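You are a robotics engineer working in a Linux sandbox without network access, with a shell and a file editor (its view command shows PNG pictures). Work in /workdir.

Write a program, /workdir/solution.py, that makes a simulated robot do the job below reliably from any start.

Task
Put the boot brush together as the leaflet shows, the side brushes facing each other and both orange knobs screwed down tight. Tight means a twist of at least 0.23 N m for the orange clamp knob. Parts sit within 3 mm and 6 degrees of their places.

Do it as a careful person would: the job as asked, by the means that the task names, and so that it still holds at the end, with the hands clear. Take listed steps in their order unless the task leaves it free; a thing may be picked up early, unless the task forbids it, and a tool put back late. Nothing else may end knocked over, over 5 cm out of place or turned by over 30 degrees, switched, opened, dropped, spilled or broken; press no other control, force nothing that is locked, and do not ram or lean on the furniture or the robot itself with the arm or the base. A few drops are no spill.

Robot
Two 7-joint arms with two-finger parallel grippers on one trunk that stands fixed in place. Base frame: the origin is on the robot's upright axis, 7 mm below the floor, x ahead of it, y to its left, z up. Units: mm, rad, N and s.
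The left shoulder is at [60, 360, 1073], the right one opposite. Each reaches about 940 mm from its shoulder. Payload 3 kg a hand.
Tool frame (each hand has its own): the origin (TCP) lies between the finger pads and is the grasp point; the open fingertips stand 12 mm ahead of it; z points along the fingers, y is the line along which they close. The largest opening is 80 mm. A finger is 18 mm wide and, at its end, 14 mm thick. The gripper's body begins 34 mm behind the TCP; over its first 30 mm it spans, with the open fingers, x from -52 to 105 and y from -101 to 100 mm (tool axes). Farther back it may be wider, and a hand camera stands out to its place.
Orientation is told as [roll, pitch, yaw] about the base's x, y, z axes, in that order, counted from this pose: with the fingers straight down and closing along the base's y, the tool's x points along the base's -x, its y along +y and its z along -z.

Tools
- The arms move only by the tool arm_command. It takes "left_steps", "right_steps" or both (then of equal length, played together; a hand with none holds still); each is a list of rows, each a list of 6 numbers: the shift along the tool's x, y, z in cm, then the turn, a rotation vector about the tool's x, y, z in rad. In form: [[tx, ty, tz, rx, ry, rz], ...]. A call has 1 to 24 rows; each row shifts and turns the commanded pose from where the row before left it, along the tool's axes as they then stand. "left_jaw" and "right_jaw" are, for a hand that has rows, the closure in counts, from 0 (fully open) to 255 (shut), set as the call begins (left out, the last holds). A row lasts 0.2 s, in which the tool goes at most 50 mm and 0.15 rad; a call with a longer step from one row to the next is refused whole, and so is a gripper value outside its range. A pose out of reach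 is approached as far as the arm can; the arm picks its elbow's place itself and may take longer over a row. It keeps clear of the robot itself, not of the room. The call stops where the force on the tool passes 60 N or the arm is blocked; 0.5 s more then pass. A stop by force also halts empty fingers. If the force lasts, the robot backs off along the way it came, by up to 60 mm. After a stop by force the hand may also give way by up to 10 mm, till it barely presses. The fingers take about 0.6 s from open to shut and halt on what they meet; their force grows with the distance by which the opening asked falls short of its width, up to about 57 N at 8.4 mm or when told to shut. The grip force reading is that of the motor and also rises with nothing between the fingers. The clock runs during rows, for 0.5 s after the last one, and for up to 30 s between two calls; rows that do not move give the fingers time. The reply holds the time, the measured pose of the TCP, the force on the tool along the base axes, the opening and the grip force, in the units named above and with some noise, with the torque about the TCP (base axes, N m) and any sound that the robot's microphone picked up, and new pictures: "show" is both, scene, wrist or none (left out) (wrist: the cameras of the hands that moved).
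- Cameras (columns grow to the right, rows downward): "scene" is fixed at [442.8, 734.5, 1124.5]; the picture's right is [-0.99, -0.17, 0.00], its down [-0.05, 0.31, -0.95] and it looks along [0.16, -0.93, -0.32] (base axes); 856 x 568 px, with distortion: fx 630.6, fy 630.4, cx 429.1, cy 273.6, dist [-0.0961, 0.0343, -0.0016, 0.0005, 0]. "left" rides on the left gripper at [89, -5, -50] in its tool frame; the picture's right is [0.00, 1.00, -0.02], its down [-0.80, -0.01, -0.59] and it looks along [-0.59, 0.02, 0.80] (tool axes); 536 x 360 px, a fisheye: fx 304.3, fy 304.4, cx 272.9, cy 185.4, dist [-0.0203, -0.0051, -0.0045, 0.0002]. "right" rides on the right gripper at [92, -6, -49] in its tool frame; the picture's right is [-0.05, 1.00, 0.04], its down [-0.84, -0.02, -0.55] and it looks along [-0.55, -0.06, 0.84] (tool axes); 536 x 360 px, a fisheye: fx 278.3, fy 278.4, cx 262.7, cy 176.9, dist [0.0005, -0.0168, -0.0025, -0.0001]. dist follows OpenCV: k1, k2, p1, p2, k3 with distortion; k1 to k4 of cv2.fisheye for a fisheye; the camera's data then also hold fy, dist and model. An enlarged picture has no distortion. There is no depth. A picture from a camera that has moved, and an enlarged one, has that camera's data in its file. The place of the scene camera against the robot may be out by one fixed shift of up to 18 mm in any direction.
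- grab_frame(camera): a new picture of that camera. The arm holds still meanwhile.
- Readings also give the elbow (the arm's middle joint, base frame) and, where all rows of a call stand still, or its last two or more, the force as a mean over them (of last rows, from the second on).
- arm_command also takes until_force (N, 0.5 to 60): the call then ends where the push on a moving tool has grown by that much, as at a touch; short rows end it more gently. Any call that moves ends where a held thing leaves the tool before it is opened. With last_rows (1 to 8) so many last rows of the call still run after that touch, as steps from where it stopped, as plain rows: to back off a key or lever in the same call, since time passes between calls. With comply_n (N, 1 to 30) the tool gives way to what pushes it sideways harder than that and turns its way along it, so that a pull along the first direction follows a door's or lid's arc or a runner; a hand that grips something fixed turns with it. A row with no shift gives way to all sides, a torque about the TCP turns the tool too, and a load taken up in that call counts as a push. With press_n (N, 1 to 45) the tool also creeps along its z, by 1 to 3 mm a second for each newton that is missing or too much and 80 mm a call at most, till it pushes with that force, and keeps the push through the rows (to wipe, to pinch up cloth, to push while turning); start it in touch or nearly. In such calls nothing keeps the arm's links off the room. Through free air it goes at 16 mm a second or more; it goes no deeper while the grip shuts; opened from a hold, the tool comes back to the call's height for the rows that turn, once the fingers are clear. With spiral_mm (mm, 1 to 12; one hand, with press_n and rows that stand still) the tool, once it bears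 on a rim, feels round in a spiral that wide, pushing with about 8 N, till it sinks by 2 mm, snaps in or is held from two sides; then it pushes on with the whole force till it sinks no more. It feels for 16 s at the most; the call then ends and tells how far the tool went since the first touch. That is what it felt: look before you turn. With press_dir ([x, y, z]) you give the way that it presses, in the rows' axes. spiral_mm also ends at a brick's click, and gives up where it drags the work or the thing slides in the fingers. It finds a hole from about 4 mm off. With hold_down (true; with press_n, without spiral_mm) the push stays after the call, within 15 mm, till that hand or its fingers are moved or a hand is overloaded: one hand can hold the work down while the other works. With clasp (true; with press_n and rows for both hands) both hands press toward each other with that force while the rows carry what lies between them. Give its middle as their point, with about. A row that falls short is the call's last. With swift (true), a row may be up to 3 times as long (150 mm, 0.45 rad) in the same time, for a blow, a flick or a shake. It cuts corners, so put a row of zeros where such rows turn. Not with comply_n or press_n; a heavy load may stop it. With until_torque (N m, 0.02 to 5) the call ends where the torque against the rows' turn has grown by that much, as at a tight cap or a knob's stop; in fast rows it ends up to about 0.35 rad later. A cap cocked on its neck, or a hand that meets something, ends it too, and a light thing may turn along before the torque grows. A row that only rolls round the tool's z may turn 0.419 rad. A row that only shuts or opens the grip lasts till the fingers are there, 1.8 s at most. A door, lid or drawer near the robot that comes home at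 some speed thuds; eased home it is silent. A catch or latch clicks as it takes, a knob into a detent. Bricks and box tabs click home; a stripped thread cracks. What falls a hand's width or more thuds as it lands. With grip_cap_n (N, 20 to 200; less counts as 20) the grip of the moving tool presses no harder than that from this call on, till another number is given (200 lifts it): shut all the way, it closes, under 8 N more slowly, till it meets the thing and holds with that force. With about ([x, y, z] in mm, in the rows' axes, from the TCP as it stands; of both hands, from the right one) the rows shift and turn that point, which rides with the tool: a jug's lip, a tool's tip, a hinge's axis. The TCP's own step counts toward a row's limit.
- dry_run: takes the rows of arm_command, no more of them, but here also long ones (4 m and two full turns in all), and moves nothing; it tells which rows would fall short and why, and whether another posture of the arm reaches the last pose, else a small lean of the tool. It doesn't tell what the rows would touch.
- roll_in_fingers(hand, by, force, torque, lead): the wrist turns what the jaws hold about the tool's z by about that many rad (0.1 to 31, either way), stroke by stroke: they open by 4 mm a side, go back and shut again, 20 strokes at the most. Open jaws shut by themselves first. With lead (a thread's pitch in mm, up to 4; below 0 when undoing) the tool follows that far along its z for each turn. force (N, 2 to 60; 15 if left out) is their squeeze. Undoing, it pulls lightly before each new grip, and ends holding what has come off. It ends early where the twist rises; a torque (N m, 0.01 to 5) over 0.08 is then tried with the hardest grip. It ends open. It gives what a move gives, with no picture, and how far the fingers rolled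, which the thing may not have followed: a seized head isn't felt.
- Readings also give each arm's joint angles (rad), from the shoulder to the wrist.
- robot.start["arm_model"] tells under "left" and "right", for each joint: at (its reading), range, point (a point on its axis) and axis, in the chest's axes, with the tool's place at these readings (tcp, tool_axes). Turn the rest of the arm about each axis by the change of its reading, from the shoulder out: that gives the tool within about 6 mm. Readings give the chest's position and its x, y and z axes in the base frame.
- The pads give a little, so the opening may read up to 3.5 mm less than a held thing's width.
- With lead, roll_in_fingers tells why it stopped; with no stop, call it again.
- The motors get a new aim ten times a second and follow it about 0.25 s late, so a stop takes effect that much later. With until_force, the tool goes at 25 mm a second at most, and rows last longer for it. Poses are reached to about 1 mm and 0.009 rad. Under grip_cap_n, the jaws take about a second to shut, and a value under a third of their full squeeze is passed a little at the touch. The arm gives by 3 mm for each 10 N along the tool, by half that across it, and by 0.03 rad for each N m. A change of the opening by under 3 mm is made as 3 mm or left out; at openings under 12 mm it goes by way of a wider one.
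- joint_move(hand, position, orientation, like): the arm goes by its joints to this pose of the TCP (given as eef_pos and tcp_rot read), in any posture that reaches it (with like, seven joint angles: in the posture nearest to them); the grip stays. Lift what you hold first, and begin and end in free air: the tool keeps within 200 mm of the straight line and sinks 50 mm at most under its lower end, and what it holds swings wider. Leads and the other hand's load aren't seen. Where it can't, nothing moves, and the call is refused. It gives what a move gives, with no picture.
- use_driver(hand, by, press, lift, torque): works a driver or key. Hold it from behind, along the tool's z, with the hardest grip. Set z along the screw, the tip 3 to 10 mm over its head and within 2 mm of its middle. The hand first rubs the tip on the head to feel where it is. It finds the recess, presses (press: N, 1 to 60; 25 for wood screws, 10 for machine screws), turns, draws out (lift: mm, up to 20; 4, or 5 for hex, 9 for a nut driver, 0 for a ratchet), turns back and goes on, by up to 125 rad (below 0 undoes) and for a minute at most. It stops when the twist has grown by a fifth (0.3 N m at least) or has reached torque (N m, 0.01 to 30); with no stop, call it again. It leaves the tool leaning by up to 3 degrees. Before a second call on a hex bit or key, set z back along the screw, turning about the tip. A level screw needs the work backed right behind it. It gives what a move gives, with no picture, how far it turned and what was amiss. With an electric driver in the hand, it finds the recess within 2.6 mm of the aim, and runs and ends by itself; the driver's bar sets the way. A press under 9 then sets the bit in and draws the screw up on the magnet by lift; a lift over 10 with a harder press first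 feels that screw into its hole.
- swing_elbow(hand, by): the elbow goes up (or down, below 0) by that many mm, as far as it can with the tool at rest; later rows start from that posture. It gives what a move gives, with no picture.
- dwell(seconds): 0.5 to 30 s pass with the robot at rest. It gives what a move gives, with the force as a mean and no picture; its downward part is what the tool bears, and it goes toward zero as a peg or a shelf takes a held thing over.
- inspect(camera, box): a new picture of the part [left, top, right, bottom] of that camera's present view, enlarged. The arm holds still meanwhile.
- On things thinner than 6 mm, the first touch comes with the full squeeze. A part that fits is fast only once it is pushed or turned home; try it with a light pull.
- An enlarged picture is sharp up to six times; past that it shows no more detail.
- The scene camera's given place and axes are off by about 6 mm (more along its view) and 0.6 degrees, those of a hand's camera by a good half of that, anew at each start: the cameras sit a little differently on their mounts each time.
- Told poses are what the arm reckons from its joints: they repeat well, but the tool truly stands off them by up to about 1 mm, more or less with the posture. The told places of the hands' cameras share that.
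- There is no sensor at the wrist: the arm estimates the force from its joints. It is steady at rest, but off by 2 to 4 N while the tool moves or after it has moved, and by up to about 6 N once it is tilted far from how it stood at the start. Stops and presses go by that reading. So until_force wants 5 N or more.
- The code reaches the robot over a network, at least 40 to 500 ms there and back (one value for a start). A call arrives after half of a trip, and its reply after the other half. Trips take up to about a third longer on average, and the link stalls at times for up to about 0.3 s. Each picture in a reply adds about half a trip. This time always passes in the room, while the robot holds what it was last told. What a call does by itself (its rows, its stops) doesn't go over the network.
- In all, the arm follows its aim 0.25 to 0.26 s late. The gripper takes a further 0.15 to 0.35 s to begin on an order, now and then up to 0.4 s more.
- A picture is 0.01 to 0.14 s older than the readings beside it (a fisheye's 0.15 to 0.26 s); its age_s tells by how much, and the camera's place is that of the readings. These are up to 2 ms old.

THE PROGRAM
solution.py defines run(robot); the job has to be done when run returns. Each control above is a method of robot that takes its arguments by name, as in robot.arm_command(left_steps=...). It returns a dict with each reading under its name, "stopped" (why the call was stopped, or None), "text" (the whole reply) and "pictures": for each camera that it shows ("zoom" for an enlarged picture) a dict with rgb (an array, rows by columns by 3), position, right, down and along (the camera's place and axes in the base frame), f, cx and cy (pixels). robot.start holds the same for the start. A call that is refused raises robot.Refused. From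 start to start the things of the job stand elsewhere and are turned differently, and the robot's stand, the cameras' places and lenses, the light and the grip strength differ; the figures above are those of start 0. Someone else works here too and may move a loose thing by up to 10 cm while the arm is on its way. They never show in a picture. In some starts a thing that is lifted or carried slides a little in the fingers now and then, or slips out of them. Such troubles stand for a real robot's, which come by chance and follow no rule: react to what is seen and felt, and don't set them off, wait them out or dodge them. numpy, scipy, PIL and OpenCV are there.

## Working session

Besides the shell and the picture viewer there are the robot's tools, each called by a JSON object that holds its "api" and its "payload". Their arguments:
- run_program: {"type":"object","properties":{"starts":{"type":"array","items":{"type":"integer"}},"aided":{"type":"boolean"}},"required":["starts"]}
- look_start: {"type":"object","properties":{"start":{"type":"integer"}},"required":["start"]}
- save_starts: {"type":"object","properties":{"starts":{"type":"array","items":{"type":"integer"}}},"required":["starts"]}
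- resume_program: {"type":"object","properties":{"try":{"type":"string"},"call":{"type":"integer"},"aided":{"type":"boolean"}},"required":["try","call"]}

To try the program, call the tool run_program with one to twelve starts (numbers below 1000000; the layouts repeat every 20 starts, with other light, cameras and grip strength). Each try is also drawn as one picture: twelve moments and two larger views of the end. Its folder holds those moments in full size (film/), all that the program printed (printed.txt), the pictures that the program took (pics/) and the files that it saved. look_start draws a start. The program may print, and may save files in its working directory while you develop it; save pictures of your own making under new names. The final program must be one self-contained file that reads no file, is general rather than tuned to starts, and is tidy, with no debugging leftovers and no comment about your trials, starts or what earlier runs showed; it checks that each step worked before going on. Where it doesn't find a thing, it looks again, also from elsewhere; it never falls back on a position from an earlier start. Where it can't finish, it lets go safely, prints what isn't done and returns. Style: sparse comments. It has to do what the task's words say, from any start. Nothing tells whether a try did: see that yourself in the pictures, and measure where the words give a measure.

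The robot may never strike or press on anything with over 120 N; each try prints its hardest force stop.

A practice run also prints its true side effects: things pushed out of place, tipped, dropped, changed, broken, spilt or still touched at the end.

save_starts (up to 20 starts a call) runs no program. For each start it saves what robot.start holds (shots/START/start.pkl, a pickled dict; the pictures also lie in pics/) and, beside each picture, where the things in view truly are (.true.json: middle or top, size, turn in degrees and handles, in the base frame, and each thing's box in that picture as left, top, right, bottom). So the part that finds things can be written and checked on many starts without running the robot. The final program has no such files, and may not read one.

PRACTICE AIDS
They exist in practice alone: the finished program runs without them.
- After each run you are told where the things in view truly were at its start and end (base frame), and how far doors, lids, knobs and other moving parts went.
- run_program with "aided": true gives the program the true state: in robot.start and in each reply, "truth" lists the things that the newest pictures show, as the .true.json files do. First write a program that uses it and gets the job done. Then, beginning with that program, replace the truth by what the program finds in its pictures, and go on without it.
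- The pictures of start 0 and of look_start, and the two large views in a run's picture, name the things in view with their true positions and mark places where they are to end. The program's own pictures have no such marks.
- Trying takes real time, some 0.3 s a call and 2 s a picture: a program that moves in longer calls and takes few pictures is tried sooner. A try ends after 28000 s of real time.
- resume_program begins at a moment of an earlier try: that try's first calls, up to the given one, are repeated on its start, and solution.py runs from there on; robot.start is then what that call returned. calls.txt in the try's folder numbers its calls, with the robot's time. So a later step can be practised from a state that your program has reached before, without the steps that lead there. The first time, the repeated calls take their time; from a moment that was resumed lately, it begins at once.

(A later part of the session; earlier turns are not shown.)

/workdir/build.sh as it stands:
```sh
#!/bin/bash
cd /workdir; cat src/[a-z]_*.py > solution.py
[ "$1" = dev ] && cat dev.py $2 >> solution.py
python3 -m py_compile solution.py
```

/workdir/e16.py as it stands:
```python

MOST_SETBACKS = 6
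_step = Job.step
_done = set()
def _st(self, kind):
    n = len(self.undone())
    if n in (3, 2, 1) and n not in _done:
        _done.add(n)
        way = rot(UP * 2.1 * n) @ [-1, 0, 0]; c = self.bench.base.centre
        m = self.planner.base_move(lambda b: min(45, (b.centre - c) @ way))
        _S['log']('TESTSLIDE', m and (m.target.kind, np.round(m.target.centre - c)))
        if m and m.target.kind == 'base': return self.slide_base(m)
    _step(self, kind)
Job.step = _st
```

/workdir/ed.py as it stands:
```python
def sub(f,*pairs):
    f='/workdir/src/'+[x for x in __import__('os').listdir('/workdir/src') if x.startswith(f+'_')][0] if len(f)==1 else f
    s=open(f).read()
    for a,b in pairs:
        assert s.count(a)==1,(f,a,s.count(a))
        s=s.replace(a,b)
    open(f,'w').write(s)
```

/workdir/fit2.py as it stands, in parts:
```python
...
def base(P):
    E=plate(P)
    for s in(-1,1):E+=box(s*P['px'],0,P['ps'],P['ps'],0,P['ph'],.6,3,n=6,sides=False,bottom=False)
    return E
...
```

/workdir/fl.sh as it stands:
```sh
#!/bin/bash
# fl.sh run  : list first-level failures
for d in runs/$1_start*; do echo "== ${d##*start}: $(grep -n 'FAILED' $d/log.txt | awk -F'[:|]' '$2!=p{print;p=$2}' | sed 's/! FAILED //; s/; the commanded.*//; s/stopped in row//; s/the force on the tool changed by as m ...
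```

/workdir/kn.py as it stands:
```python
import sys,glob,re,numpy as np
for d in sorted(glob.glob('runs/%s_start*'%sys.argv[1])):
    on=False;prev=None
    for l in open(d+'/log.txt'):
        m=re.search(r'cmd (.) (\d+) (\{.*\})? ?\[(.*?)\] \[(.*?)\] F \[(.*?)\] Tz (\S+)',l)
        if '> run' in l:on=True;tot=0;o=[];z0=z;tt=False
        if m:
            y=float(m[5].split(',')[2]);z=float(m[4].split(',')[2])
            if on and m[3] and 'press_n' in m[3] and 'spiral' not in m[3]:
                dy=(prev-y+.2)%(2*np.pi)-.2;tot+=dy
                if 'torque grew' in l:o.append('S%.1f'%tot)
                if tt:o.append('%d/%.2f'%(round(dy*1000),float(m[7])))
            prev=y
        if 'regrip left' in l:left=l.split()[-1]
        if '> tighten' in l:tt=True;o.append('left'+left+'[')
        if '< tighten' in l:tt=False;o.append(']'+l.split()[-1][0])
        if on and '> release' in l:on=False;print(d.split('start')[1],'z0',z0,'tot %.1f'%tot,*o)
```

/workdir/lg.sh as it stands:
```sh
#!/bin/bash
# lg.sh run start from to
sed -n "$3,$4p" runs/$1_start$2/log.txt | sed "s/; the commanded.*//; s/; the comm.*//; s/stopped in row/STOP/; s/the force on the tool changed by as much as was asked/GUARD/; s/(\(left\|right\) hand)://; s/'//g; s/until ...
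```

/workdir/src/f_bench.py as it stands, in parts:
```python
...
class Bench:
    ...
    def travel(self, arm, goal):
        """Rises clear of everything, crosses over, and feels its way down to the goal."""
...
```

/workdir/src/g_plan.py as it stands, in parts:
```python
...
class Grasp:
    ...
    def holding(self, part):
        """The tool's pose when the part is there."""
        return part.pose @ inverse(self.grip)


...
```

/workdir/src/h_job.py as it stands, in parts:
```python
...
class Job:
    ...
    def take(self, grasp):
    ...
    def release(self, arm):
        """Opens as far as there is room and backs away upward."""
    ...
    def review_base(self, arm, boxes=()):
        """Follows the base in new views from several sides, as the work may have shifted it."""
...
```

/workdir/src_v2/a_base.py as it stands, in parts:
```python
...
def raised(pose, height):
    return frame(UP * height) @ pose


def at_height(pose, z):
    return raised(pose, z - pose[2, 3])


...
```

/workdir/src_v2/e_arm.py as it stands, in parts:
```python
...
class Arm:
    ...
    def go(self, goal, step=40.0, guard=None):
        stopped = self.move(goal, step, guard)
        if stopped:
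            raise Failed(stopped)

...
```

{"api": "run_program", "payload": {"starts": [327,335,340], "aided": true}}

```text
start 327: the program ran to its end; ended at 986 s after 526 calls; force stops 0; side effects: none; picture: runs/046_start327/film.png
truly, at the start (base frame, mm): boot brush base middle [676.0, -72.0, 789.0], turned 81.0 degrees; flat tread brush middle [496.0, 64.0, 762.0], turned -94.0 degrees; black riser middle [419.0, 0.0, 763.0], turned 25.0 degrees; dark side brush middle [520.0, -230.0, 758.0], turned -176.0 degrees; flat tread brush middle [657.0, 178.0, 762.0], turned 88.0 degrees; black riser middle [462.0, -104.0, 763.0], turned -64.0 degrees; dark side brush middle [428.0, -271.0, 758.0], turned 153.0 degrees; orange clamp knob middle [544.0, 193.0, 751.0], turned -165.0 degrees; orange clamp knob middle [646.0, -224.0, 751.0], turned 167.0 degrees; silver stud middle [509.0, 243.0, 765.0], turned -51.0 degrees; red heel stud middle [480.0, 278.0, 768.0], turned -51.0 degrees; silver stud middle [452.0, 312.0, 765.0], turned -51.0 degrees; long stud block middle [466.0, 295.0, 752.0], turned -51.0 degrees; silver stud middle [424.0, 347.0, 765.0], turned -51.0 degrees
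truly, at the end (base frame, mm): boot brush base middle [685.0, -76.0, 789.0], turned 73.0 degrees; flat tread brush middle [655.0, -68.0, 773.0], turned -107.0 degrees; black riser middle [659.0, -161.0, 774.0], turned 73.0 degrees; dark side brush middle [664.0, -149.0, 809.0], turned 70.0 degrees; flat tread brush middle [714.0, -85.0, 773.0], turned 73.0 degrees; black riser middle [710.0, 8.0, 774.0], turned -106.0 degrees; dark side brush middle [707.0, -3.0, 809.0], turned -107.0 degrees; orange clamp knob middle [710.0, 8.0, 832.0], turned -145.0 degrees; orange clamp knob middle [660.0, -161.0, 832.0], turned -104.0 degrees; silver stud middle [424.0, 347.0, 765.0], turned -51.0 degrees; silver stud middle [452.0, 312.0, 765.0], turned -51.0 degrees; red heel stud middle [480.0, 278.0, 768.0], turned -51.0 degrees; long stud block middle [466.0, 295.0, 752.0], turned -51.0 degrees; silver stud middle [509.0, 243.0, 765.0], turned -51.0 degrees
1 the tread brush slipped out of the fingers

start 335: the program ran to its end; ended at 1031 s after 557 calls; force stops 0; side effects: none; picture: runs/046_start335/film.png
truly, at the start (base frame, mm): boot brush base middle [768.0, -138.0, 791.0], turned 100.0 degrees; flat tread brush middle [570.0, 12.0, 762.0], turned -87.0 degrees; black riser middle [861.0, 49.0, 764.0], turned 0.0 degrees; dark side brush middle [721.0, 60.0, 758.0], turned -147.0 degrees; flat tread brush middle [565.0, -190.0, 762.0], turned 2.0 degrees; black riser middle [487.0, -309.0, 764.0], turned -96.0 degrees; dark side brush middle [761.0, -355.0, 758.0], turned 150.0 degrees; orange clamp knob middle [623.0, 131.0, 751.0], turned 147.0 degrees; orange clamp knob middle [502.0, -386.0, 751.0], turned -163.0 degrees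; silver stud middle [588.0, 205.0, 765.0], turned -129.0 degrees; red heel stud middle [616.0, 239.0, 767.0], turned -129.0 degrees; silver stud middle [645.0, 274.0, 765.0], turned -129.0 degrees; long stud block middle [630.0, 257.0, 751.0], turned -129.0 degrees; silver stud middle [673.0, 309.0, 765.0], turned -129.0 degrees
truly, at the end (base frame, mm): boot brush base middle [766.0, -146.0, 791.0], turned 96.0 degrees; flat tread brush middle [798.0, -143.0, 774.0], turned 96.0 degrees; black riser middle [775.0, -239.0, 775.0], turned 96.0 degrees; dark side brush middle [773.0, -227.0, 812.0], turned 100.0 degrees; flat tread brush middle [734.0, -149.0, 774.0], turned 96.0 degrees; black riser middle [757.0, -53.0, 775.0], turned -84.0 degrees; dark side brush middle [758.0, -66.0, 812.0], turned -84.0 degrees; orange clamp knob middle [776.0, -239.0, 837.0], turned -108.0 degrees; orange clamp knob middle [757.0, -53.0, 837.0], turned -60.0 degrees; silver stud middle [673.0, 309.0, 765.0], turned -129.0 degrees; silver stud middle [645.0, 274.0, 765.0], turned -129.0 degrees; short stud block middle [674.0, 497.0, 751.0], turned -86.0 degrees; red heel stud middle [616.0, 239.0, 767.0], turned -129.0 degrees; long stud block middle [630.0, 257.0, 751.0], turned -129.0 degrees; silver stud middle [588.0, 205.0, 765.0], turned -129.0 degrees; orange nozzle middle [697.0, 704.0, 787.0], turned -97.0 degrees
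5 the side brush slipped out of the fingers; the right arm fell short of its goal

start 340: the program ran to its end; ended at 791 s after 445 calls; force stops 0; side effects: none; picture: runs/046_start340/film.png
truly, at the start (base frame, mm): boot brush base middle [710.0, 14.0, 794.0], turned -10.0 degrees; flat tread brush middle [418.0, -134.0, 766.0], turned 88.0 degrees; black riser middle [612.0, -140.0, 768.0], turned -179.0 degrees; dark side brush middle [492.0, 99.0, 762.0], turned 97.0 degrees; flat tread brush middle [483.0, -203.0, 766.0], turned 76.0 degrees; black riser middle [747.0, -145.0, 768.0], turned -32.0 degrees; dark side brush middle [692.0, -247.0, 762.0], turned -1.0 degrees; orange clamp knob middle [497.0, 247.0, 755.0], turned -51.0 degrees; orange clamp knob middle [481.0, -33.0, 755.0], turned -58.0 degrees; silver stud middle [587.0, 364.0, 769.0], turned -84.0 degrees; red heel stud middle [582.0, 409.0, 772.0], turned -84.0 degrees; long stud block middle [580.0, 431.0, 756.0], turned -84.0 degrees; silver stud middle [578.0, 453.0, 769.0], turned -84.0 degrees
truly, at the end (base frame, mm): boot brush base middle [684.0, -19.0, 794.0], turned -16.0 degrees; flat tread brush middle [675.0, -48.0, 778.0], turned 164.0 degrees; black riser middle [597.0, 6.0, 779.0], turned -18.0 degrees; dark side brush middle [759.0, -40.0, 815.0], turned 164.0 degrees; flat tread brush middle [692.0, 12.0, 778.0], turned -16.0 degrees; black riser middle [771.0, -44.0, 779.0], turned -16.0 degrees; dark side brush middle [608.0, 3.0, 815.0], turned -15.0 degrees; orange clamp knob middle [597.0, 6.0, 838.0], turned -86.0 degrees; orange clamp knob middle [771.0, -43.0, 838.0], turned 95.0 degrees; red heel stud middle [582.0,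 409.0, 772.0], turned -84.0 degrees; silver stud middle [587.0, 364.0, 769.0], turned -84.0 degrees; long stud block middle [580.0, 431.0, 756.0], turned -84.0 degrees
0
```

```bash
cd /workdir && ./fl.sh 046; for s in 327 335 340; do grep -n "force': 45" runs/046_start$s/log.txt | sed "s/; the commanded.*//; s/  */ /g" | cut -c1-200; done; python3 kn.py 046
```

```text
== 327: 109:53|109 line_up the tread brush slipped out of the fingers;
== 335: 404:222|412 line_up the side brush slipped out of the fingers;509:290|542 slide_base the right arm fell short of its goal;515:292|545 release the right arm fell short of its goal;694:426|787 slide_base the right arm fell short of its goal;700:428|790 release the right arm fell short of its goal;
== 340: 
387:206|400 cmd r 3 {'until_force': 45} [615.1, -159.8, 812.7] [0.0, 0.004, 1.398] F [5.5, 1.1, -11.7] Tz -0.65 w 15.3 
460:251|478 cmd r 3 {'until_force': 45} [609.4, -100.5, 816.2] [-0.007, 0.004, -0.401] F [-6.4, -12.4, 0.9] Tz -0.65 w 52.0 
656:399|744 cmd r 3 {'until_force': 45} [696.2, -161.9, 814.5] [0.003, -0.005, 2.813] F [-3.6, 8.6, -5.7] Tz 0.11 w 52.2 
374:204|384 cmd r 3 {'until_force': 45} [735.7, -235.7, 814.6] [0.004, 0.002, 1.719] F [8.4, -8.2, -7.2] Tz -0.68 w 16.2 
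507:289|541 cmd r 3 {'until_force': 45} [796.1, -195.2, 818.8] [0.009, 0.0, 3.11] F [-4.2, -16.7, -1.4] Tz 0.7 w 55.6 
692:425|786 cmd r 3 {'until_force': 45} [812.7, -219.1, 818.8] [-0.005, -0.005, -3.089] F [-10.9, 21.9, 2.5] Tz -0.3 w 55.4 
193:98|184 cmd l 2 {'until_force': 45} [589.3, 5.8, 818.4] [-0.002, -0.002, -0.161] F [-0.1, 3.3, -6.2] Tz 0.33 w 13.2 
355:190|345 cmd r 3 {'until_force': 45} [549.6, -32.6, 823.2] [0.0, 0.003, 1.407] F [6.1, -0.1, -1.3] Tz -0.12 w 53.3 
426:233|413 cmd r 3 {'until_force': 45} [574.7, 8.4, 822.5] [-0.002, -0.002, 1.414] F [-2.1, -4.9, -2.6] Tz -0.2 w 53.3 
583:349|610 cmd l 3 {'until_force': 45} [615.2, 36.9, 820.3] [0.0, 0.0, -1.84] F [1.6, 2.2, -11.6] Tz -0.02 w 53.3 
327 z0 848.9 tot 44.8 S35.8 left0.9[ 0/-0.17 97/-0.08 98/-0.22 96/-0.10 105/-0.12 1/-0.11 ]F S37.4 left0.5[ 0/-0.23 98/0.00 101/-0.05 98/-0.26 98/-0.22 0/-0.23 ]F S40.8 left-0.1[ -1/-0.20 98/-0.21 101/-0.06 102/-0.08 99/-0.23 0/-0.24 ]F S44.5 left-0.9[ 0/-0.03 88/0.41 94/0.24 99/0.67 9/0.25 ]T
327 z0 846.9 tot 44.7 S43.8 left-0.8[ 0/-0.11 96/-0.13 99/-0.05 103/-0.04 96/-0.19 7/-0.19 ]F S44.4 left-1.0[ 0/-0.35 85/0.40 96/0.34 97/0.46 10/0.14 ]T
335 z0 851.8 tot 45.9 S45.8 left2.7[ 2/0.12 86/0.35 90/0.86 16/-0.22 ]T
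335 z0 852.3 tot 46.0 S45.7 left2.6[ 0/0.37 86/-0.19 92/0.26 103/0.47 11/0.12 ]T
340 z0 851.0 tot 32.7 S0.8 left6.1[ 0/0.06 98/0.14 103/0.05 96/0.03 106/-0.10 0/-0.10 ]F S32.5 left-0.3[ -2/0.13 82/0.40 98/0.41 10/0.23 ]T
340 z0 850.9 tot 32.7 S32.5 left-0.6[ 0/0.15 87/0.64 98/0.72 11/0.28 ]T
```

```bash
cd /workdir && ./lg.sh 046 335 498 520 230; echo;  ./lg.sh 046 335 688 704 230
```

```text
281|528 fit#137 track_base base sup 0.89 n 47 d [-0.2 -0.7 0 0 0 -0.2] [738.7 -143.8 741.8] y86.9 t0.0 ERR [-2.3 0.2 0.8] -0.1
281|528 > take 
282|529 cmd r 1 {right_jaw: 15} [771.9 -225.3 877.6] [-0.004 0.001 3.089] F [0.4 0.9 -1.8] Tz 0.02 w 75.3 
283|530 cmd r 2 {force: 12} [771.9 -225.3 877.5] [-0.004 0.001 3.089] F [0.3 0.7 -1.9] Tz 0.0 w 75.3 
284|533 cmd r 3 {force: 10} [772.1 -225.5 817.6] [0.003 -0.002 3.089] F [0.9 0.5 -0.9] Tz -0.01 w 75.3 
285|535 cmd r 1 {right_jaw: 255} [772.3 -225.3 817.3] [0.005 -0.002 3.089] F [0.4 0.9 -1.7] Tz -0.01 w 55.6 
286|536 cmd r 1 {right_jaw: 87} [772.3 -225.3 817.3] [0.005 -0.002 3.089] F [0.1 0.9 -1.7] Tz -0.02 w 55.6 
287|537 cmd r 1 {right_jaw: 255} [772.3 -225.3 817.3] [0.005 -0.002 3.089] F [0.2 0.8 -1.7] Tz -0.01 w 55.6 
288|538 cmd r 2 [772.3 -225.4 819.7] [0.005 0.0 3.089] F [0.2 -0.2 -1.0] Tz -0.11 w 55.6 
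289|541 cmd r 3 {force: 45} [796.1 -195.2 818.8] [0.009 0.0 3.11] F [-4.2 -16.7 -1.4] Tz 0.7 w 55.6 
290|542 cmd r 2 [796.1 -195.1 818.7] [0.01 -0.002 3.112] F [-5.5 -16.7 2.5] Tz 0.66 w 55.6 
290|542 ! FAILED slide_base the right arm fell short of its goal
290|542 ! FAILED step the right arm fell short of its goal
290|542 > let_go
290|542 > release right
291|543 cmd r 1 {right_jaw: 61} [795.7 -195.2 818.3] [0.012 -0.002 3.112] F [-0.4 0.9 -1.4] Tz -0.16 w 60.5 
292|545 cmd r 5 [796.2 -185.6 847.1] [0.002 0.002 3.093] F [-0.1 0.4 -0.5] Tz -0.11 w 60.5 
292|545 ! FAILED release the right arm fell short of its goal
292|545 ! FAILED let_go the right arm fell short of its goal
292|545 > let_go
292|545 > release right
293|546 cmd r 1 {right_jaw: 11} [796.0 -185.0 847.3] [0.002 0.002 3.094] F [0.8 0.2 -1.2] Tz -0.11 w 76.4 
294|548 cmd r 5 [796.0 -184.8 877.1] [0.002 0.002 3.094] F [0.7 -0.5 -0.9] Tz -0.07 w 76.4 

421|780 cmd r 1 {right_jaw: 255} [793.7 -191.9 814.0] [-0.004 -0.003 -3.091] F [0.9 0.8 0.7] Tz 0.11 w 55.6 
422|781 cmd r 1 {right_jaw: 87} [793.7 -191.9 814.0] [-0.004 -0.003 -3.091] F [0.7 0.7 0.7] Tz 0.12 w 55.6 
423|782 cmd r 1 {right_jaw: 255} [793.7 -191.9 814.0] [-0.004 -0.003 -3.091] F [0.8 0.5 0.7] Tz 0.1 w 55.6 
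424|783 cmd r 2 [793.7 -192.0 817.0] [-0.004 -0.003 -3.091] F [1.4 1.3 -0.6] Tz -0.1 w 55.6 
425|786 cmd r 3 {force: 45} [812.7 -219.1 818.8] [-0.005 -0.005 -3.089] F [-10.9 21.9 2.5] Tz -0.3 w 55.4 
426|787 cmd r 2 [812.7 -219.1 818.8] [-0.005 -0.005 -3.089] F [-14.2 20.9 8.3] Tz -0.17 w 55.4 
426|787 ! FAILED slide_base the right arm fell short of its goal
426|787 ! FAILED step the right arm fell short of its goal
426|787 > let_go
426|787 > release right
427|789 cmd r 1 {right_jaw: 62} [812.7 -219.1 818.5] [-0.005 -0.003 -3.089] F [0.8 1.9 -1.1] Tz -0.01 w 60.2 
428|790 cmd r 5 [817.4 -232.2 844.8] [0.004 -0.005 -3.093] F [0.4 -0.5 -0.6] Tz -0.1 w 60.2 
428|790 ! FAILED release the right arm fell short of its goal
428|790 ! FAILED let_go the right arm fell short of its goal
428|790 > let_go
428|790 > release right
429|791 cmd r 1 {right_jaw: 12} [817.6 -232.3 844.7] [0.004 -0.005 -3.093] F [0.5 -0.3 -0.8] Tz -0.1 w 76.4 
```

```bash
cd /workdir && python3 - <<'E'
from ed import sub
sub('h',("""        arm.go(raised(arm.aim, -3))
""","""        arm.go(at_height(arm.pose, grasp.pose[2, 3]))
"""))
E
./build.sh dev e16.py
```

```text
(no output)
```

{"api": "run_program", "payload": {"starts": [335,347], "aided": true}}

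```text
start 335: the program ran to its end; ended at 984 s after 542 calls; force stops 0; side effects: none; picture: runs/047_start335/film.png
truly, at the start (base frame, mm): boot brush base middle [768.0, -138.0, 791.0], turned 100.0 degrees; flat tread brush middle [570.0, 12.0, 762.0], turned -87.0 degrees; black riser middle [861.0, 49.0, 764.0], turned 0.0 degrees; dark side brush middle [721.0, 60.0, 758.0], turned -147.0 degrees; flat tread brush middle [565.0, -190.0, 762.0], turned 2.0 degrees; black riser middle [487.0, -309.0, 764.0], turned -96.0 degrees; dark side brush middle [761.0, -355.0, 758.0], turned 150.0 degrees; orange clamp knob middle [623.0, 131.0, 751.0], turned 147.0 degrees; orange clamp knob middle [502.0, -386.0, 751.0], turned -163.0 degrees; silver stud middle [588.0, 205.0, 765.0], turned -129.0 degrees; red heel stud middle [616.0, 239.0, 767.0], turned -129.0 degrees; silver stud middle [645.0, 274.0, 765.0], turned -129.0 degrees; long stud block middle [630.0, 257.0, 751.0], turned -129.0 degrees; silver stud middle [673.0, 309.0, 765.0], turned -129.0 degrees
truly, at the end (base frame, mm): boot brush base middle [768.0, -150.0, 791.0], turned 98.0 degrees; flat tread brush middle [800.0, -145.0, 774.0], turned -82.0 degrees; black riser middle [782.0, -242.0, 775.0], turned 98.0 degrees; dark side brush middle [780.0, -230.0, 812.0], turned 99.0 degrees; flat tread brush middle [736.0, -154.0, 774.0], turned 99.0 degrees; black riser middle [755.0, -57.0, 775.0], turned -82.0 degrees; dark side brush middle [756.0, -70.0, 812.0], turned -83.0 degrees; orange clamp knob middle [782.0, -243.0, 837.0], turned 80.0 degrees; orange clamp knob middle [754.0, -57.0, 837.0], turned -143.0 degrees; silver stud middle [645.0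, 274.0, 765.0], turned -129.0 degrees; silver stud middle [673.0, 309.0, 765.0], turned -129.0 degrees; red heel stud middle [616.0, 239.0, 767.0], turned -129.0 degrees; short stud block middle [674.0, 497.0, 751.0], turned -86.0 degrees; long stud block middle [630.0, 257.0, 751.0], turned -129.0 degrees; silver stud middle [588.0, 205.0, 765.0], turned -129.0 degrees
1 the tread brush is not where it was

start 347: the program ran to its end; ended at 941 s after 457 calls; force stops 0; side effects: none; picture: runs/047_start347/film.png
truly, at the start (base frame, mm): boot brush base middle [676.0, -72.0, 789.0], turned 81.0 degrees; flat tread brush middle [496.0, 64.0, 762.0], turned -94.0 degrees; black riser middle [419.0, 0.0, 763.0], turned 25.0 degrees; dark side brush middle [520.0, -230.0, 758.0], turned -176.0 degrees; flat tread brush middle [657.0, 178.0, 762.0], turned 88.0 degrees; black riser middle [462.0, -104.0, 763.0], turned -64.0 degrees; dark side brush middle [428.0, -271.0, 758.0], turned 153.0 degrees; orange clamp knob middle [544.0, 193.0, 751.0], turned -165.0 degrees; orange clamp knob middle [646.0, -224.0, 751.0], turned 167.0 degrees; silver stud middle [509.0, 243.0, 765.0], turned -51.0 degrees; red heel stud middle [480.0, 278.0, 768.0], turned -51.0 degrees; silver stud middle [452.0, 313.0, 765.0], turned -51.0 degrees; long stud block middle [466.0, 295.0, 752.0], turned -51.0 degrees; silver stud middle [424.0, 348.0, 765.0], turned -51.0 degrees; stud leaflet middle [929.0, 443.0, 871.0], turned -80.0 degrees
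truly, at the end (base frame, mm): boot brush base middle [682.0, -76.0, 789.0], turned 75.0 degrees; flat tread brush middle [712.0, -84.0, 773.0], turned -105.0 degrees; black riser middle [659.0, -162.0, 774.0], turned 75.0 degrees; dark side brush middle [663.0, -150.0, 809.0], turned 70.0 degrees; flat tread brush middle [652.0, -68.0, 773.0], turned 75.0 degrees; black riser middle [704.0, 9.0, 774.0], turned -105.0 degrees; dark side brush middle [701.0, -2.0, 809.0], turned -105.0 degrees; orange clamp knob middle [704.0, 9.0, 832.0], turned -139.0 degrees; orange clamp knob middle [659.0, -162.0, 832.0], turned -134.0 degrees; silver stud middle [424.0, 348.0, 765.0], turned -51.0 degrees; silver stud middle [452.0, 313.0, 765.0], turned -51.0 degrees; red heel stud middle [480.0, 278.0, 768.0], turned -51.0 degrees; long stud block middle [466.0, 295.0, 752.0], turned -51.0 degrees; silver stud middle [509.0, 243.0, 765.0], turned -51.0 degrees
truly, parts that move: light switch rocker turns from -7 (shut) to 7 (open) degrees: 7 at the start, 7 to 7 on the way, 7 at the end
0
```

```bash
cd /workdir && ls runs/047_start347 runs/040_start303; sed -n 1,76p src/b_shapes.py
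```

```text
runs/040_start303:
calls.txt
film
film.png
pics
printed.txt
solution.py

runs/047_start347:
calls.txt
film
film.png
fits.pkl
log.txt
pics
printed.txt
solution.py
# ---------------------------------------------------------------- shapes

class Solid:
    """An upright prism with rounded edges, or a hole of that shape."""

    def __init__(self, material, size, foot=0.0, centre=(0, 0), bevel=0.0, corners=4, fuzz=0.5):
        self.material, self.bevel, self.fuzz = material, bevel, fuzz
        self.hollow = hollow = material == "hole"
        half = np.array(size[:2]) / 2
        self.low, self.high = np.r_[centre - half, foot], np.r_[centre + half, foot + size[2]]
        half = half + (bevel if hollow else -bevel)
        if corners == 4:
            ring = np.array([[1, 1], [-1, 1], [-1, -1], [1, -1]]) * half
        else:
            angles = np.arange(corners) * 2 * np.pi / corners
            ring = np.c_[np.cos(angles), np.sin(angles)] * half
        ring = np.c_[(ring[::-1] if hollow else ring) + centre, np.zeros(corners)]
        bottom, top = ring + UP * (foot + bevel), ring + UP * (self.high[2] - bevel)
        self.corners = np.r_[bottom, top]
        sides = unit(np.cross(ring - np.roll(ring, 1, axis=0), UP))
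        self.faces = np.r_[[UP, -UP], sides]
        lines = []
        for i in range(corners):
            lines += [(top[i - 1], top[i], sides[i], UP), (bottom[i - 1], bottom[i], sides[i], -UP)]
            if not hollow:
                lines.append((bottom[i - 1], top[i - 1], sides[i], sides[i - 1]))
        # One row a sample: point, direction and the normals of the two faces that meet there.
        self.edges = np.array([(a + (b - a) * t, unit(b - a), m, n) for a, b, m, n in lines
                               for t in np.linspace(0, 1, int(norm(b - a) ** 0.65) + 2)[1:-1]])

    def riding(self, place):
        """A copy that rides loosely on the base, so that its edges tell nothing of the base's place."""
        centre = apply(place, (self.low + self.high) / 2)[:2]
        rider = Solid(self.material, self.high - self.low, self.low[2] + place[2, 3], centre, fuzz=3)
        rider.edges = rider.edges[:0]
        return rider


def grid(low, high, spacing):
    axes = [np.linspace(a, b, int(np.ceil((b - a) / spacing)) + 1) for a, b in zip(low, high)]
    return np.stack(np.meshgrid(*axes, indexing="ij"), -1).reshape(-1, len(axes))


def shell(low, high, spacing):
    points = grid(low, high, spacing)
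    return points[(np.isclose(points, low) | np.isclose(points, high)).any(1)]


# Proportions of the kit in mm; its true scale is measured at the base.
PLATE, RIM, SHOULDER, STUD = 12.0, 17.0, 84.5, 99.0
POST_X, POCKET_Y = 95.0, 33.0
SHAPES = {
    "base": [Solid("green", (240, 131.8, PLATE - 3), 3, bevel=1.5),
             Solid("green", (152, 123, RIM - PLATE), PLATE, fuzz=-0.1),
             Solid("hole", (142.3, 46.3, RIM - PLATE), PLATE, (0, POCKET_Y)),
             Solid("hole", (142.3, 46.3, RIM - PLATE), PLATE, (0, -POCKET_Y)),
             Solid("post", (13, 13, STUD - PLATE), PLATE, (POST_X, 0), fuzz=2.5),
             Solid("post", (13, 13, STUD - PLATE), PLATE, (-POST_X, 0), fuzz=2.5)],
    "tread brush": [Solid("wood", (140, 44, 18), bevel=1.5), Solid("straw", (132, 38, 22), 18, fuzz=2.5)],
    "riser": [Solid("black", (30, 44, 43), bevel=1), Solid("hole", (14.8, 14.8, 43), bevel=1)],
    "side brush": [Solid("wood", (30, 120, 32), bevel=1.5), Solid("bristle", (26, 114, 28), 2, (28, 0)),
                   Solid("hole", (14.8, 14.8, 32), bevel=1)],
    "knob": [Solid("orange", (34, 34, 12), 5, corners=8), Solid("collar", (23, 23, 5), corners=12, fuzz=-0.1),
             Solid("hole", (8.8, 8.8, 17), corners=12)],
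}
BRUSHES, REVERSIBLE = ("tread brush", "side brush"), ("riser", "side brush")


class Part:
    def __init__(self, kind, pose, scale, riders=()):
        self.kind, self.pose, self.scale, self.riders = kind, pose, scale, list(riders)
        self.solids = [s for s in SHAPES[kind] if not s.hollow] + self.riders
        self.faces = self.solids[0].faces
        self.low = np.min([s.low for s in self.solids], axis=0) * scale
        self.high = np.max([s.high for s in self.solids], axis=0) * scale
```

```bash
cd /workdir && cat dev.py; ./fl.sh 047
```

```text
import time as _time, pickle as _pickle, traceback as _tb, sys as _sys
np.set_printoptions(suppress=True, linewidth=250, legacy="1.25")
_run = run
def run(robot):
    f = open('log.txt', 'w'); S = {'t': 0, 'n': 0, 'truth': {}}; fits = []
    def log(*a): print('%d|%.0f' % (S['n'], S['t']), *a, file=f, flush=True)
    def ps(p): return '%s y%.1f t%.1f' % (np.round(p[:3, 3], 1), np.degrees(yaw_of(p)), np.degrees(tilt_of(p)))
    class Proxy:
        def __getattr__(s, k):
            v = getattr(robot, k)
            if k in ('start', 'Refused'): return v
            def call(**kw):
                r = v(**kw); S['n'] += 1; S['t'] = r.get('time_s', S['t'])
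                if 'truth' in r and k == 'grab_frame': S['truth'] = r['truth']
                if k == 'grab_frame':
                    for p in r['pictures'].values(): p['call'] = S['n']
                if k == 'arm_command':
                    sd = 'left' if 'left_steps' in kw else 'right'
                    o = {a: b for a, b in kw.items() if 'steps' not in a and a != 'press_dir'}
                    extra = [l for l in r['text'].split('\n') if not l.startswith(('left', 'right', 'chest', 'time', 'stopped'))]
                    log('   cmd', sd[0], len(kw[sd + '_steps']), o or '', r[sd + '_eef_pos'], r[sd + '_tcp_rot'], 'F', r[sd + '_ft_force'], 'Tz', r[sd + '_ft_torque'][2], 'w', r[sd + '_grip_width'], (r['stopped'] or '')[:110], extra or '')
                return r
            return call
    def wrapm(cls, name, show=lambda r: ''):
        g = getattr(cls, name)
        def w(self, *a, **k):
            log('>', name, *[x.side if isinstance(x, Arm) else x.kind if isinstance(x, Seat) else x.kind + ps(x.pose) if isinstance(x, Part) else x if isinstance(x, str) else '' for x in a]); t = _time.time()
            try: r = g(self, *a, **k)
            except Failed as e: log('! FAILED', name, e); raise
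            if show(r) or _time.time() - t > 1e9: log('<', name, show(r))
            return r
        setattr(cls, name, w)
    for n, v in list(vars(Job).items()):
        if callable(v) and n not in ('__init__', 'undone', 'work', 'plan', 'check_hold', 'put_in'): wrapm(Job, n, lambda r: str(r) if isinstance(r, (bool, np.bool_)) else '')
    for n in ('survey', 'hunt', 'examine', 'touch_rim', 'refind_base'): wrapm(Bench, n, lambda r: '' if r is None else str(r))
    for n in ('run', 'tighten'): wrapm(Screw, n, lambda r: '' if r is None else str(r))
    S['log'] = log; globals()['_S'] = S
    sr = Screw.regrip
    Screw.regrip = lambda s: (log('regrip left %.1f' % (s.height - s.seat_height)), sr(s))
    wrapm(Planner, 'next_move', lambda m: '%s cost %.1f open %.0f at %s lean %s -> %s %s' % (m.grasp.arm.side, m.grasp.cost, m.grasp.opening, np.round(m.grasp.pose[:3, 3]), np.round(lean_and_yaw(m.grasp.pose)[0], 2), 'seat' if m.seat else 'RELAY' if m.face is None else 'TURN', ps(m.target.pose)))
    fi = Fit.__init__; KN = {'base': 'brush base', 'tread brush': 'tread', 'riser': 'riser', 'side brush': 'side brush', 'knob': 'knob'}
    def finit(self, part, views, spread, others=(), axes=np.eye(3), **k):
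        p0 = part.pose.copy(); fi(self, part, views, spread, others, axes, **k)
        who = _sys._getframe(1)
        while who.f_code.co_name in ('refit', 'recheck', 'best_fit', '<listcomp>', '<genexpr>'): who = who.f_back
        who = who.f_code.co_name
        T = [t for t in S['truth'] if KN[part.kind] in t['name']]; e = ''
        if T:
            t = min(T, key=lambda t: norm(self.part.centre - t['centre']))
            e = 'ERR %s %.1f tilt %s' % (np.round(self.part.centre - t['centre'], 1), np.degrees(wrap(yaw_of(self.part.pose) - np.radians(t['yaw']), np.pi / 4 if part.kind == 'knob' else np.pi)), t.get('tilt'))
        d = np.r_[(self.part.centre - apply(p0, (part.low + part.high) / 2)) @ axes, np.degrees(rotvec(self.part.pose @ inverse(p0)) @ axes)]
        log('  fit#%d' % len(fits), who, part.kind, 'sup %.2f n %d' % (self.support, self.visible), 'd', np.round(d, 1), ps(self.part.pose), e)
        fits.append(dict(riders=[(r.material, r.low, r.high) for r in part.riders], who=who, kind=part.kind, p0=p0, pose=self.part.pose.copy(), scale=self.part.scale, spread=spread, others=list(others), axes=axes, support=self.support, truth=T,
                         views=[(v.lens['call'], v.arm.side, v.width, v.arm.camera_error, v.arm.mount) for v in views]))
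    Fit.__init__ = finit
    said = []
    import builtins
    globals()['print'] = lambda *a, **k: builtins.print(*a, **k) if k else said.append(a[0])
    try: _run(Proxy())
    except Exception: log(_tb.format_exc()); print(_tb.format_exc()[-400:])
    _pickle.dump(fits, open('fits.pkl', 'wb'))
    builtins.print(len(said), '; '.join(dict.fromkeys(x.replace('Looking again: ', '')[-60:] for x in said))[-330:])
== 335: 146:70|137 approach the tread brush is not where it was;
== 347: 
```

```bash
cd /workdir && python3 - <<'E'
from ed import sub
sub('h',("""        self.release(arm)
        self.review_base(arm)

    def let_go""","""        self.release(arm)
        self.review_base(arm)
        if grasp.width > 20:
            self.straighten(grasp)

    def straighten(self, grasp):
        \"\"\"Shuts the fingers once more on a side brush that served as a handle, which sets it square to the base.\"\"\"
        grasp.pose = grasp.holding(self.bench.base)
        self.bench.travel(grasp.arm, raised(grasp.pose, 60))
        self.take(grasp)
        self.release(grasp.arm)

    def let_go"""))
E
awk 'length>120' src/*; ./build.sh dev e16.py
```

```text
(no output)
```

{"api": "run_program", "payload": {"starts": [335,347,327], "aided": true}}

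```text
start 335: the program ran to its end; ended at 1099 s after 630 calls; force stops 0; side effects: none; picture: runs/048_start335/film.png
truly, at the start (base frame, mm): boot brush base middle [768.0, -138.0, 791.0], turned 100.0 degrees; flat tread brush middle [570.0, 12.0, 762.0], turned -87.0 degrees; black riser middle [861.0, 49.0, 764.0], turned 0.0 degrees; dark side brush middle [721.0, 60.0, 758.0], turned -147.0 degrees; flat tread brush middle [565.0, -190.0, 762.0], turned 2.0 degrees; black riser middle [487.0, -309.0, 764.0], turned -96.0 degrees; dark side brush middle [761.0, -355.0, 758.0], turned 150.0 degrees; orange clamp knob middle [623.0, 131.0, 751.0], turned 147.0 degrees; orange clamp knob middle [502.0, -386.0, 751.0], turned -163.0 degrees; silver stud middle [588.0, 205.0, 765.0], turned -129.0 degrees; red heel stud middle [616.0, 239.0, 767.0], turned -129.0 degrees; silver stud middle [645.0, 274.0, 765.0], turned -129.0 degrees; long stud block middle [630.0, 257.0, 751.0], turned -129.0 degrees; silver stud middle [673.0, 309.0, 765.0], turned -129.0 degrees
truly, at the end (base frame, mm): boot brush base middle [767.0, -147.0, 791.0], turned 96.0 degrees; flat tread brush middle [799.0, -144.0, 774.0], turned 96.0 degrees; black riser middle [777.0, -240.0, 775.0], turned 96.0 degrees; dark side brush middle [775.0, -227.0, 812.0], turned 96.0 degrees; flat tread brush middle [734.0, -150.0, 774.0], turned 96.0 degrees; black riser middle [757.0, -54.0, 775.0], turned -84.0 degrees; dark side brush middle [758.0, -67.0, 812.0], turned -84.0 degrees; orange clamp knob middle [777.0, -240.0, 837.0], turned 76.0 degrees; orange clamp knob middle [757.0, -54.0, 837.0], turned 118.0 degrees; silver stud middle [645.0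, 274.0, 765.0], turned -129.0 degrees; silver stud middle [673.0, 309.0, 765.0], turned -129.0 degrees; red heel stud middle [616.0, 239.0, 767.0], turned -129.0 degrees; short stud block middle [674.0, 497.0, 751.0], turned -86.0 degrees; long stud block middle [630.0, 257.0, 751.0], turned -129.0 degrees; silver stud middle [588.0, 205.0, 765.0], turned -129.0 degrees
1 the tread brush is not where it was

start 347: the program ran to its end; ended at 1098 s after 538 calls; force stops 0; side effects: none; picture: runs/048_start347/film.png
truly, at the start (base frame, mm): boot brush base middle [676.0, -72.0, 789.0], turned 81.0 degrees; flat tread brush middle [496.0, 64.0, 762.0], turned -94.0 degrees; black riser middle [419.0, 0.0, 763.0], turned 25.0 degrees; dark side brush middle [520.0, -230.0, 758.0], turned -176.0 degrees; flat tread brush middle [657.0, 178.0, 762.0], turned 88.0 degrees; black riser middle [462.0, -104.0, 763.0], turned -64.0 degrees; dark side brush middle [428.0, -271.0, 758.0], turned 153.0 degrees; orange clamp knob middle [544.0, 193.0, 751.0], turned -165.0 degrees; orange clamp knob middle [646.0, -224.0, 751.0], turned 167.0 degrees; silver stud middle [509.0, 243.0, 765.0], turned -51.0 degrees; red heel stud middle [480.0, 278.0, 768.0], turned -51.0 degrees; silver stud middle [452.0, 313.0, 765.0], turned -51.0 degrees; long stud block middle [466.0, 295.0, 752.0], turned -51.0 degrees; silver stud middle [424.0, 348.0, 765.0], turned -51.0 degrees; stud leaflet middle [929.0, 443.0, 871.0], turned -80.0 degrees
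truly, at the end (base frame, mm): boot brush base middle [687.0, -80.0, 789.0], turned 74.0 degrees; flat tread brush middle [717.0, -88.0, 773.0], turned -106.0 degrees; black riser middle [663.0, -164.0, 774.0], turned -106.0 degrees; dark side brush middle [667.0, -153.0, 809.0], turned 72.0 degrees; flat tread brush middle [658.0, -71.0, 773.0], turned 74.0 degrees; black riser middle [712.0, 5.0, 774.0], turned -106.0 degrees; dark side brush middle [709.0, -6.0, 809.0], turned -106.0 degrees; orange clamp knob middle [712.0, 5.0, 832.0], turned -51.0 degrees; orange clamp knob middle [663.0, -164.0, 832.0], turned -94.0 degrees; silver stud middle [424.0, 348.0, 765.0], turned -51.0 degrees; silver stud middle [452.0, 313.0, 765.0], turned -51.0 degrees; red heel stud middle [480.0, 278.0, 768.0], turned -51.0 degrees; long stud block middle [466.0, 295.0, 752.0], turned -51.0 degrees; silver stud middle [509.0, 243.0, 765.0], turned -51.0 degrees
truly, parts that move: light switch rocker turns from -7 (shut) to 7 (open) degrees: 7 at the start, 7 to 7 on the way, 7 at the end
1 the riser is not where it was

start 327: the program ran to its end; ended at 999 s after 533 calls; force stops 0; side effects: none; picture: runs/048_start327/film.png
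truly, at the start (base frame, mm): boot brush base middle [676.0, -72.0, 789.0], turned 81.0 degrees; flat tread brush middle [496.0, 64.0, 762.0], turned -94.0 degrees; black riser middle [419.0, 0.0, 763.0], turned 25.0 degrees; dark side brush middle [520.0, -230.0, 758.0], turned -176.0 degrees; flat tread brush middle [657.0, 178.0, 762.0], turned 88.0 degrees; black riser middle [462.0, -104.0, 763.0], turned -64.0 degrees; dark side brush middle [428.0, -271.0, 758.0], turned 153.0 degrees; orange clamp knob middle [544.0, 193.0, 751.0], turned -165.0 degrees; orange clamp knob middle [646.0, -224.0, 751.0], turned 167.0 degrees; silver stud middle [509.0, 243.0, 765.0], turned -51.0 degrees; red heel stud middle [480.0, 278.0, 768.0], turned -51.0 degrees; silver stud middle [452.0, 312.0, 765.0], turned -51.0 degrees; long stud block middle [466.0, 295.0, 752.0], turned -51.0 degrees; silver stud middle [424.0, 347.0, 765.0], turned -51.0 degrees
truly, at the end (base frame, mm): boot brush base middle [684.0, -80.0, 789.0], turned 74.0 degrees; flat tread brush middle [713.0, -88.0, 773.0], turned -106.0 degrees; black riser middle [658.0, -165.0, 774.0], turned 74.0 degrees; dark side brush middle [663.0, -153.0, 809.0], turned 71.0 degrees; flat tread brush middle [655.0, -72.0, 773.0], turned 74.0 degrees; black riser middle [708.0, 5.0, 774.0], turned -106.0 degrees; dark side brush middle [705.0, -6.0, 809.0], turned -106.0 degrees; orange clamp knob middle [709.0, 5.0, 832.0], turned -51.0 degrees; orange clamp knob middle [659.0, -165.0, 832.0], turned -101.0 degrees; silver stud middle [424.0, 347.0, 765.0], turned -51.0 degrees; silver stud middle [452.0, 312.0, 765.0], turned -51.0 degrees; red heel stud middle [480.0, 278.0, 768.0], turned -51.0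 degrees; long stud block middle [466.0, 295.0, 752.0], turned -51.0 degrees; silver stud middle [509.0, 243.0, 765.0], turned -51.0 degrees
1 the side brush slipped out of the fingers
```

```bash
cd /workdir && ./build.sh && cp solution.py tmp/solution_v3.py; tail -8 solution.py
```

```text
def run(robot):
    job = Job(robot)
    job.work()
    job.withdraw()
    if job.undone():
        print("Not fitted: " + ", ".join(job.undone()))
```

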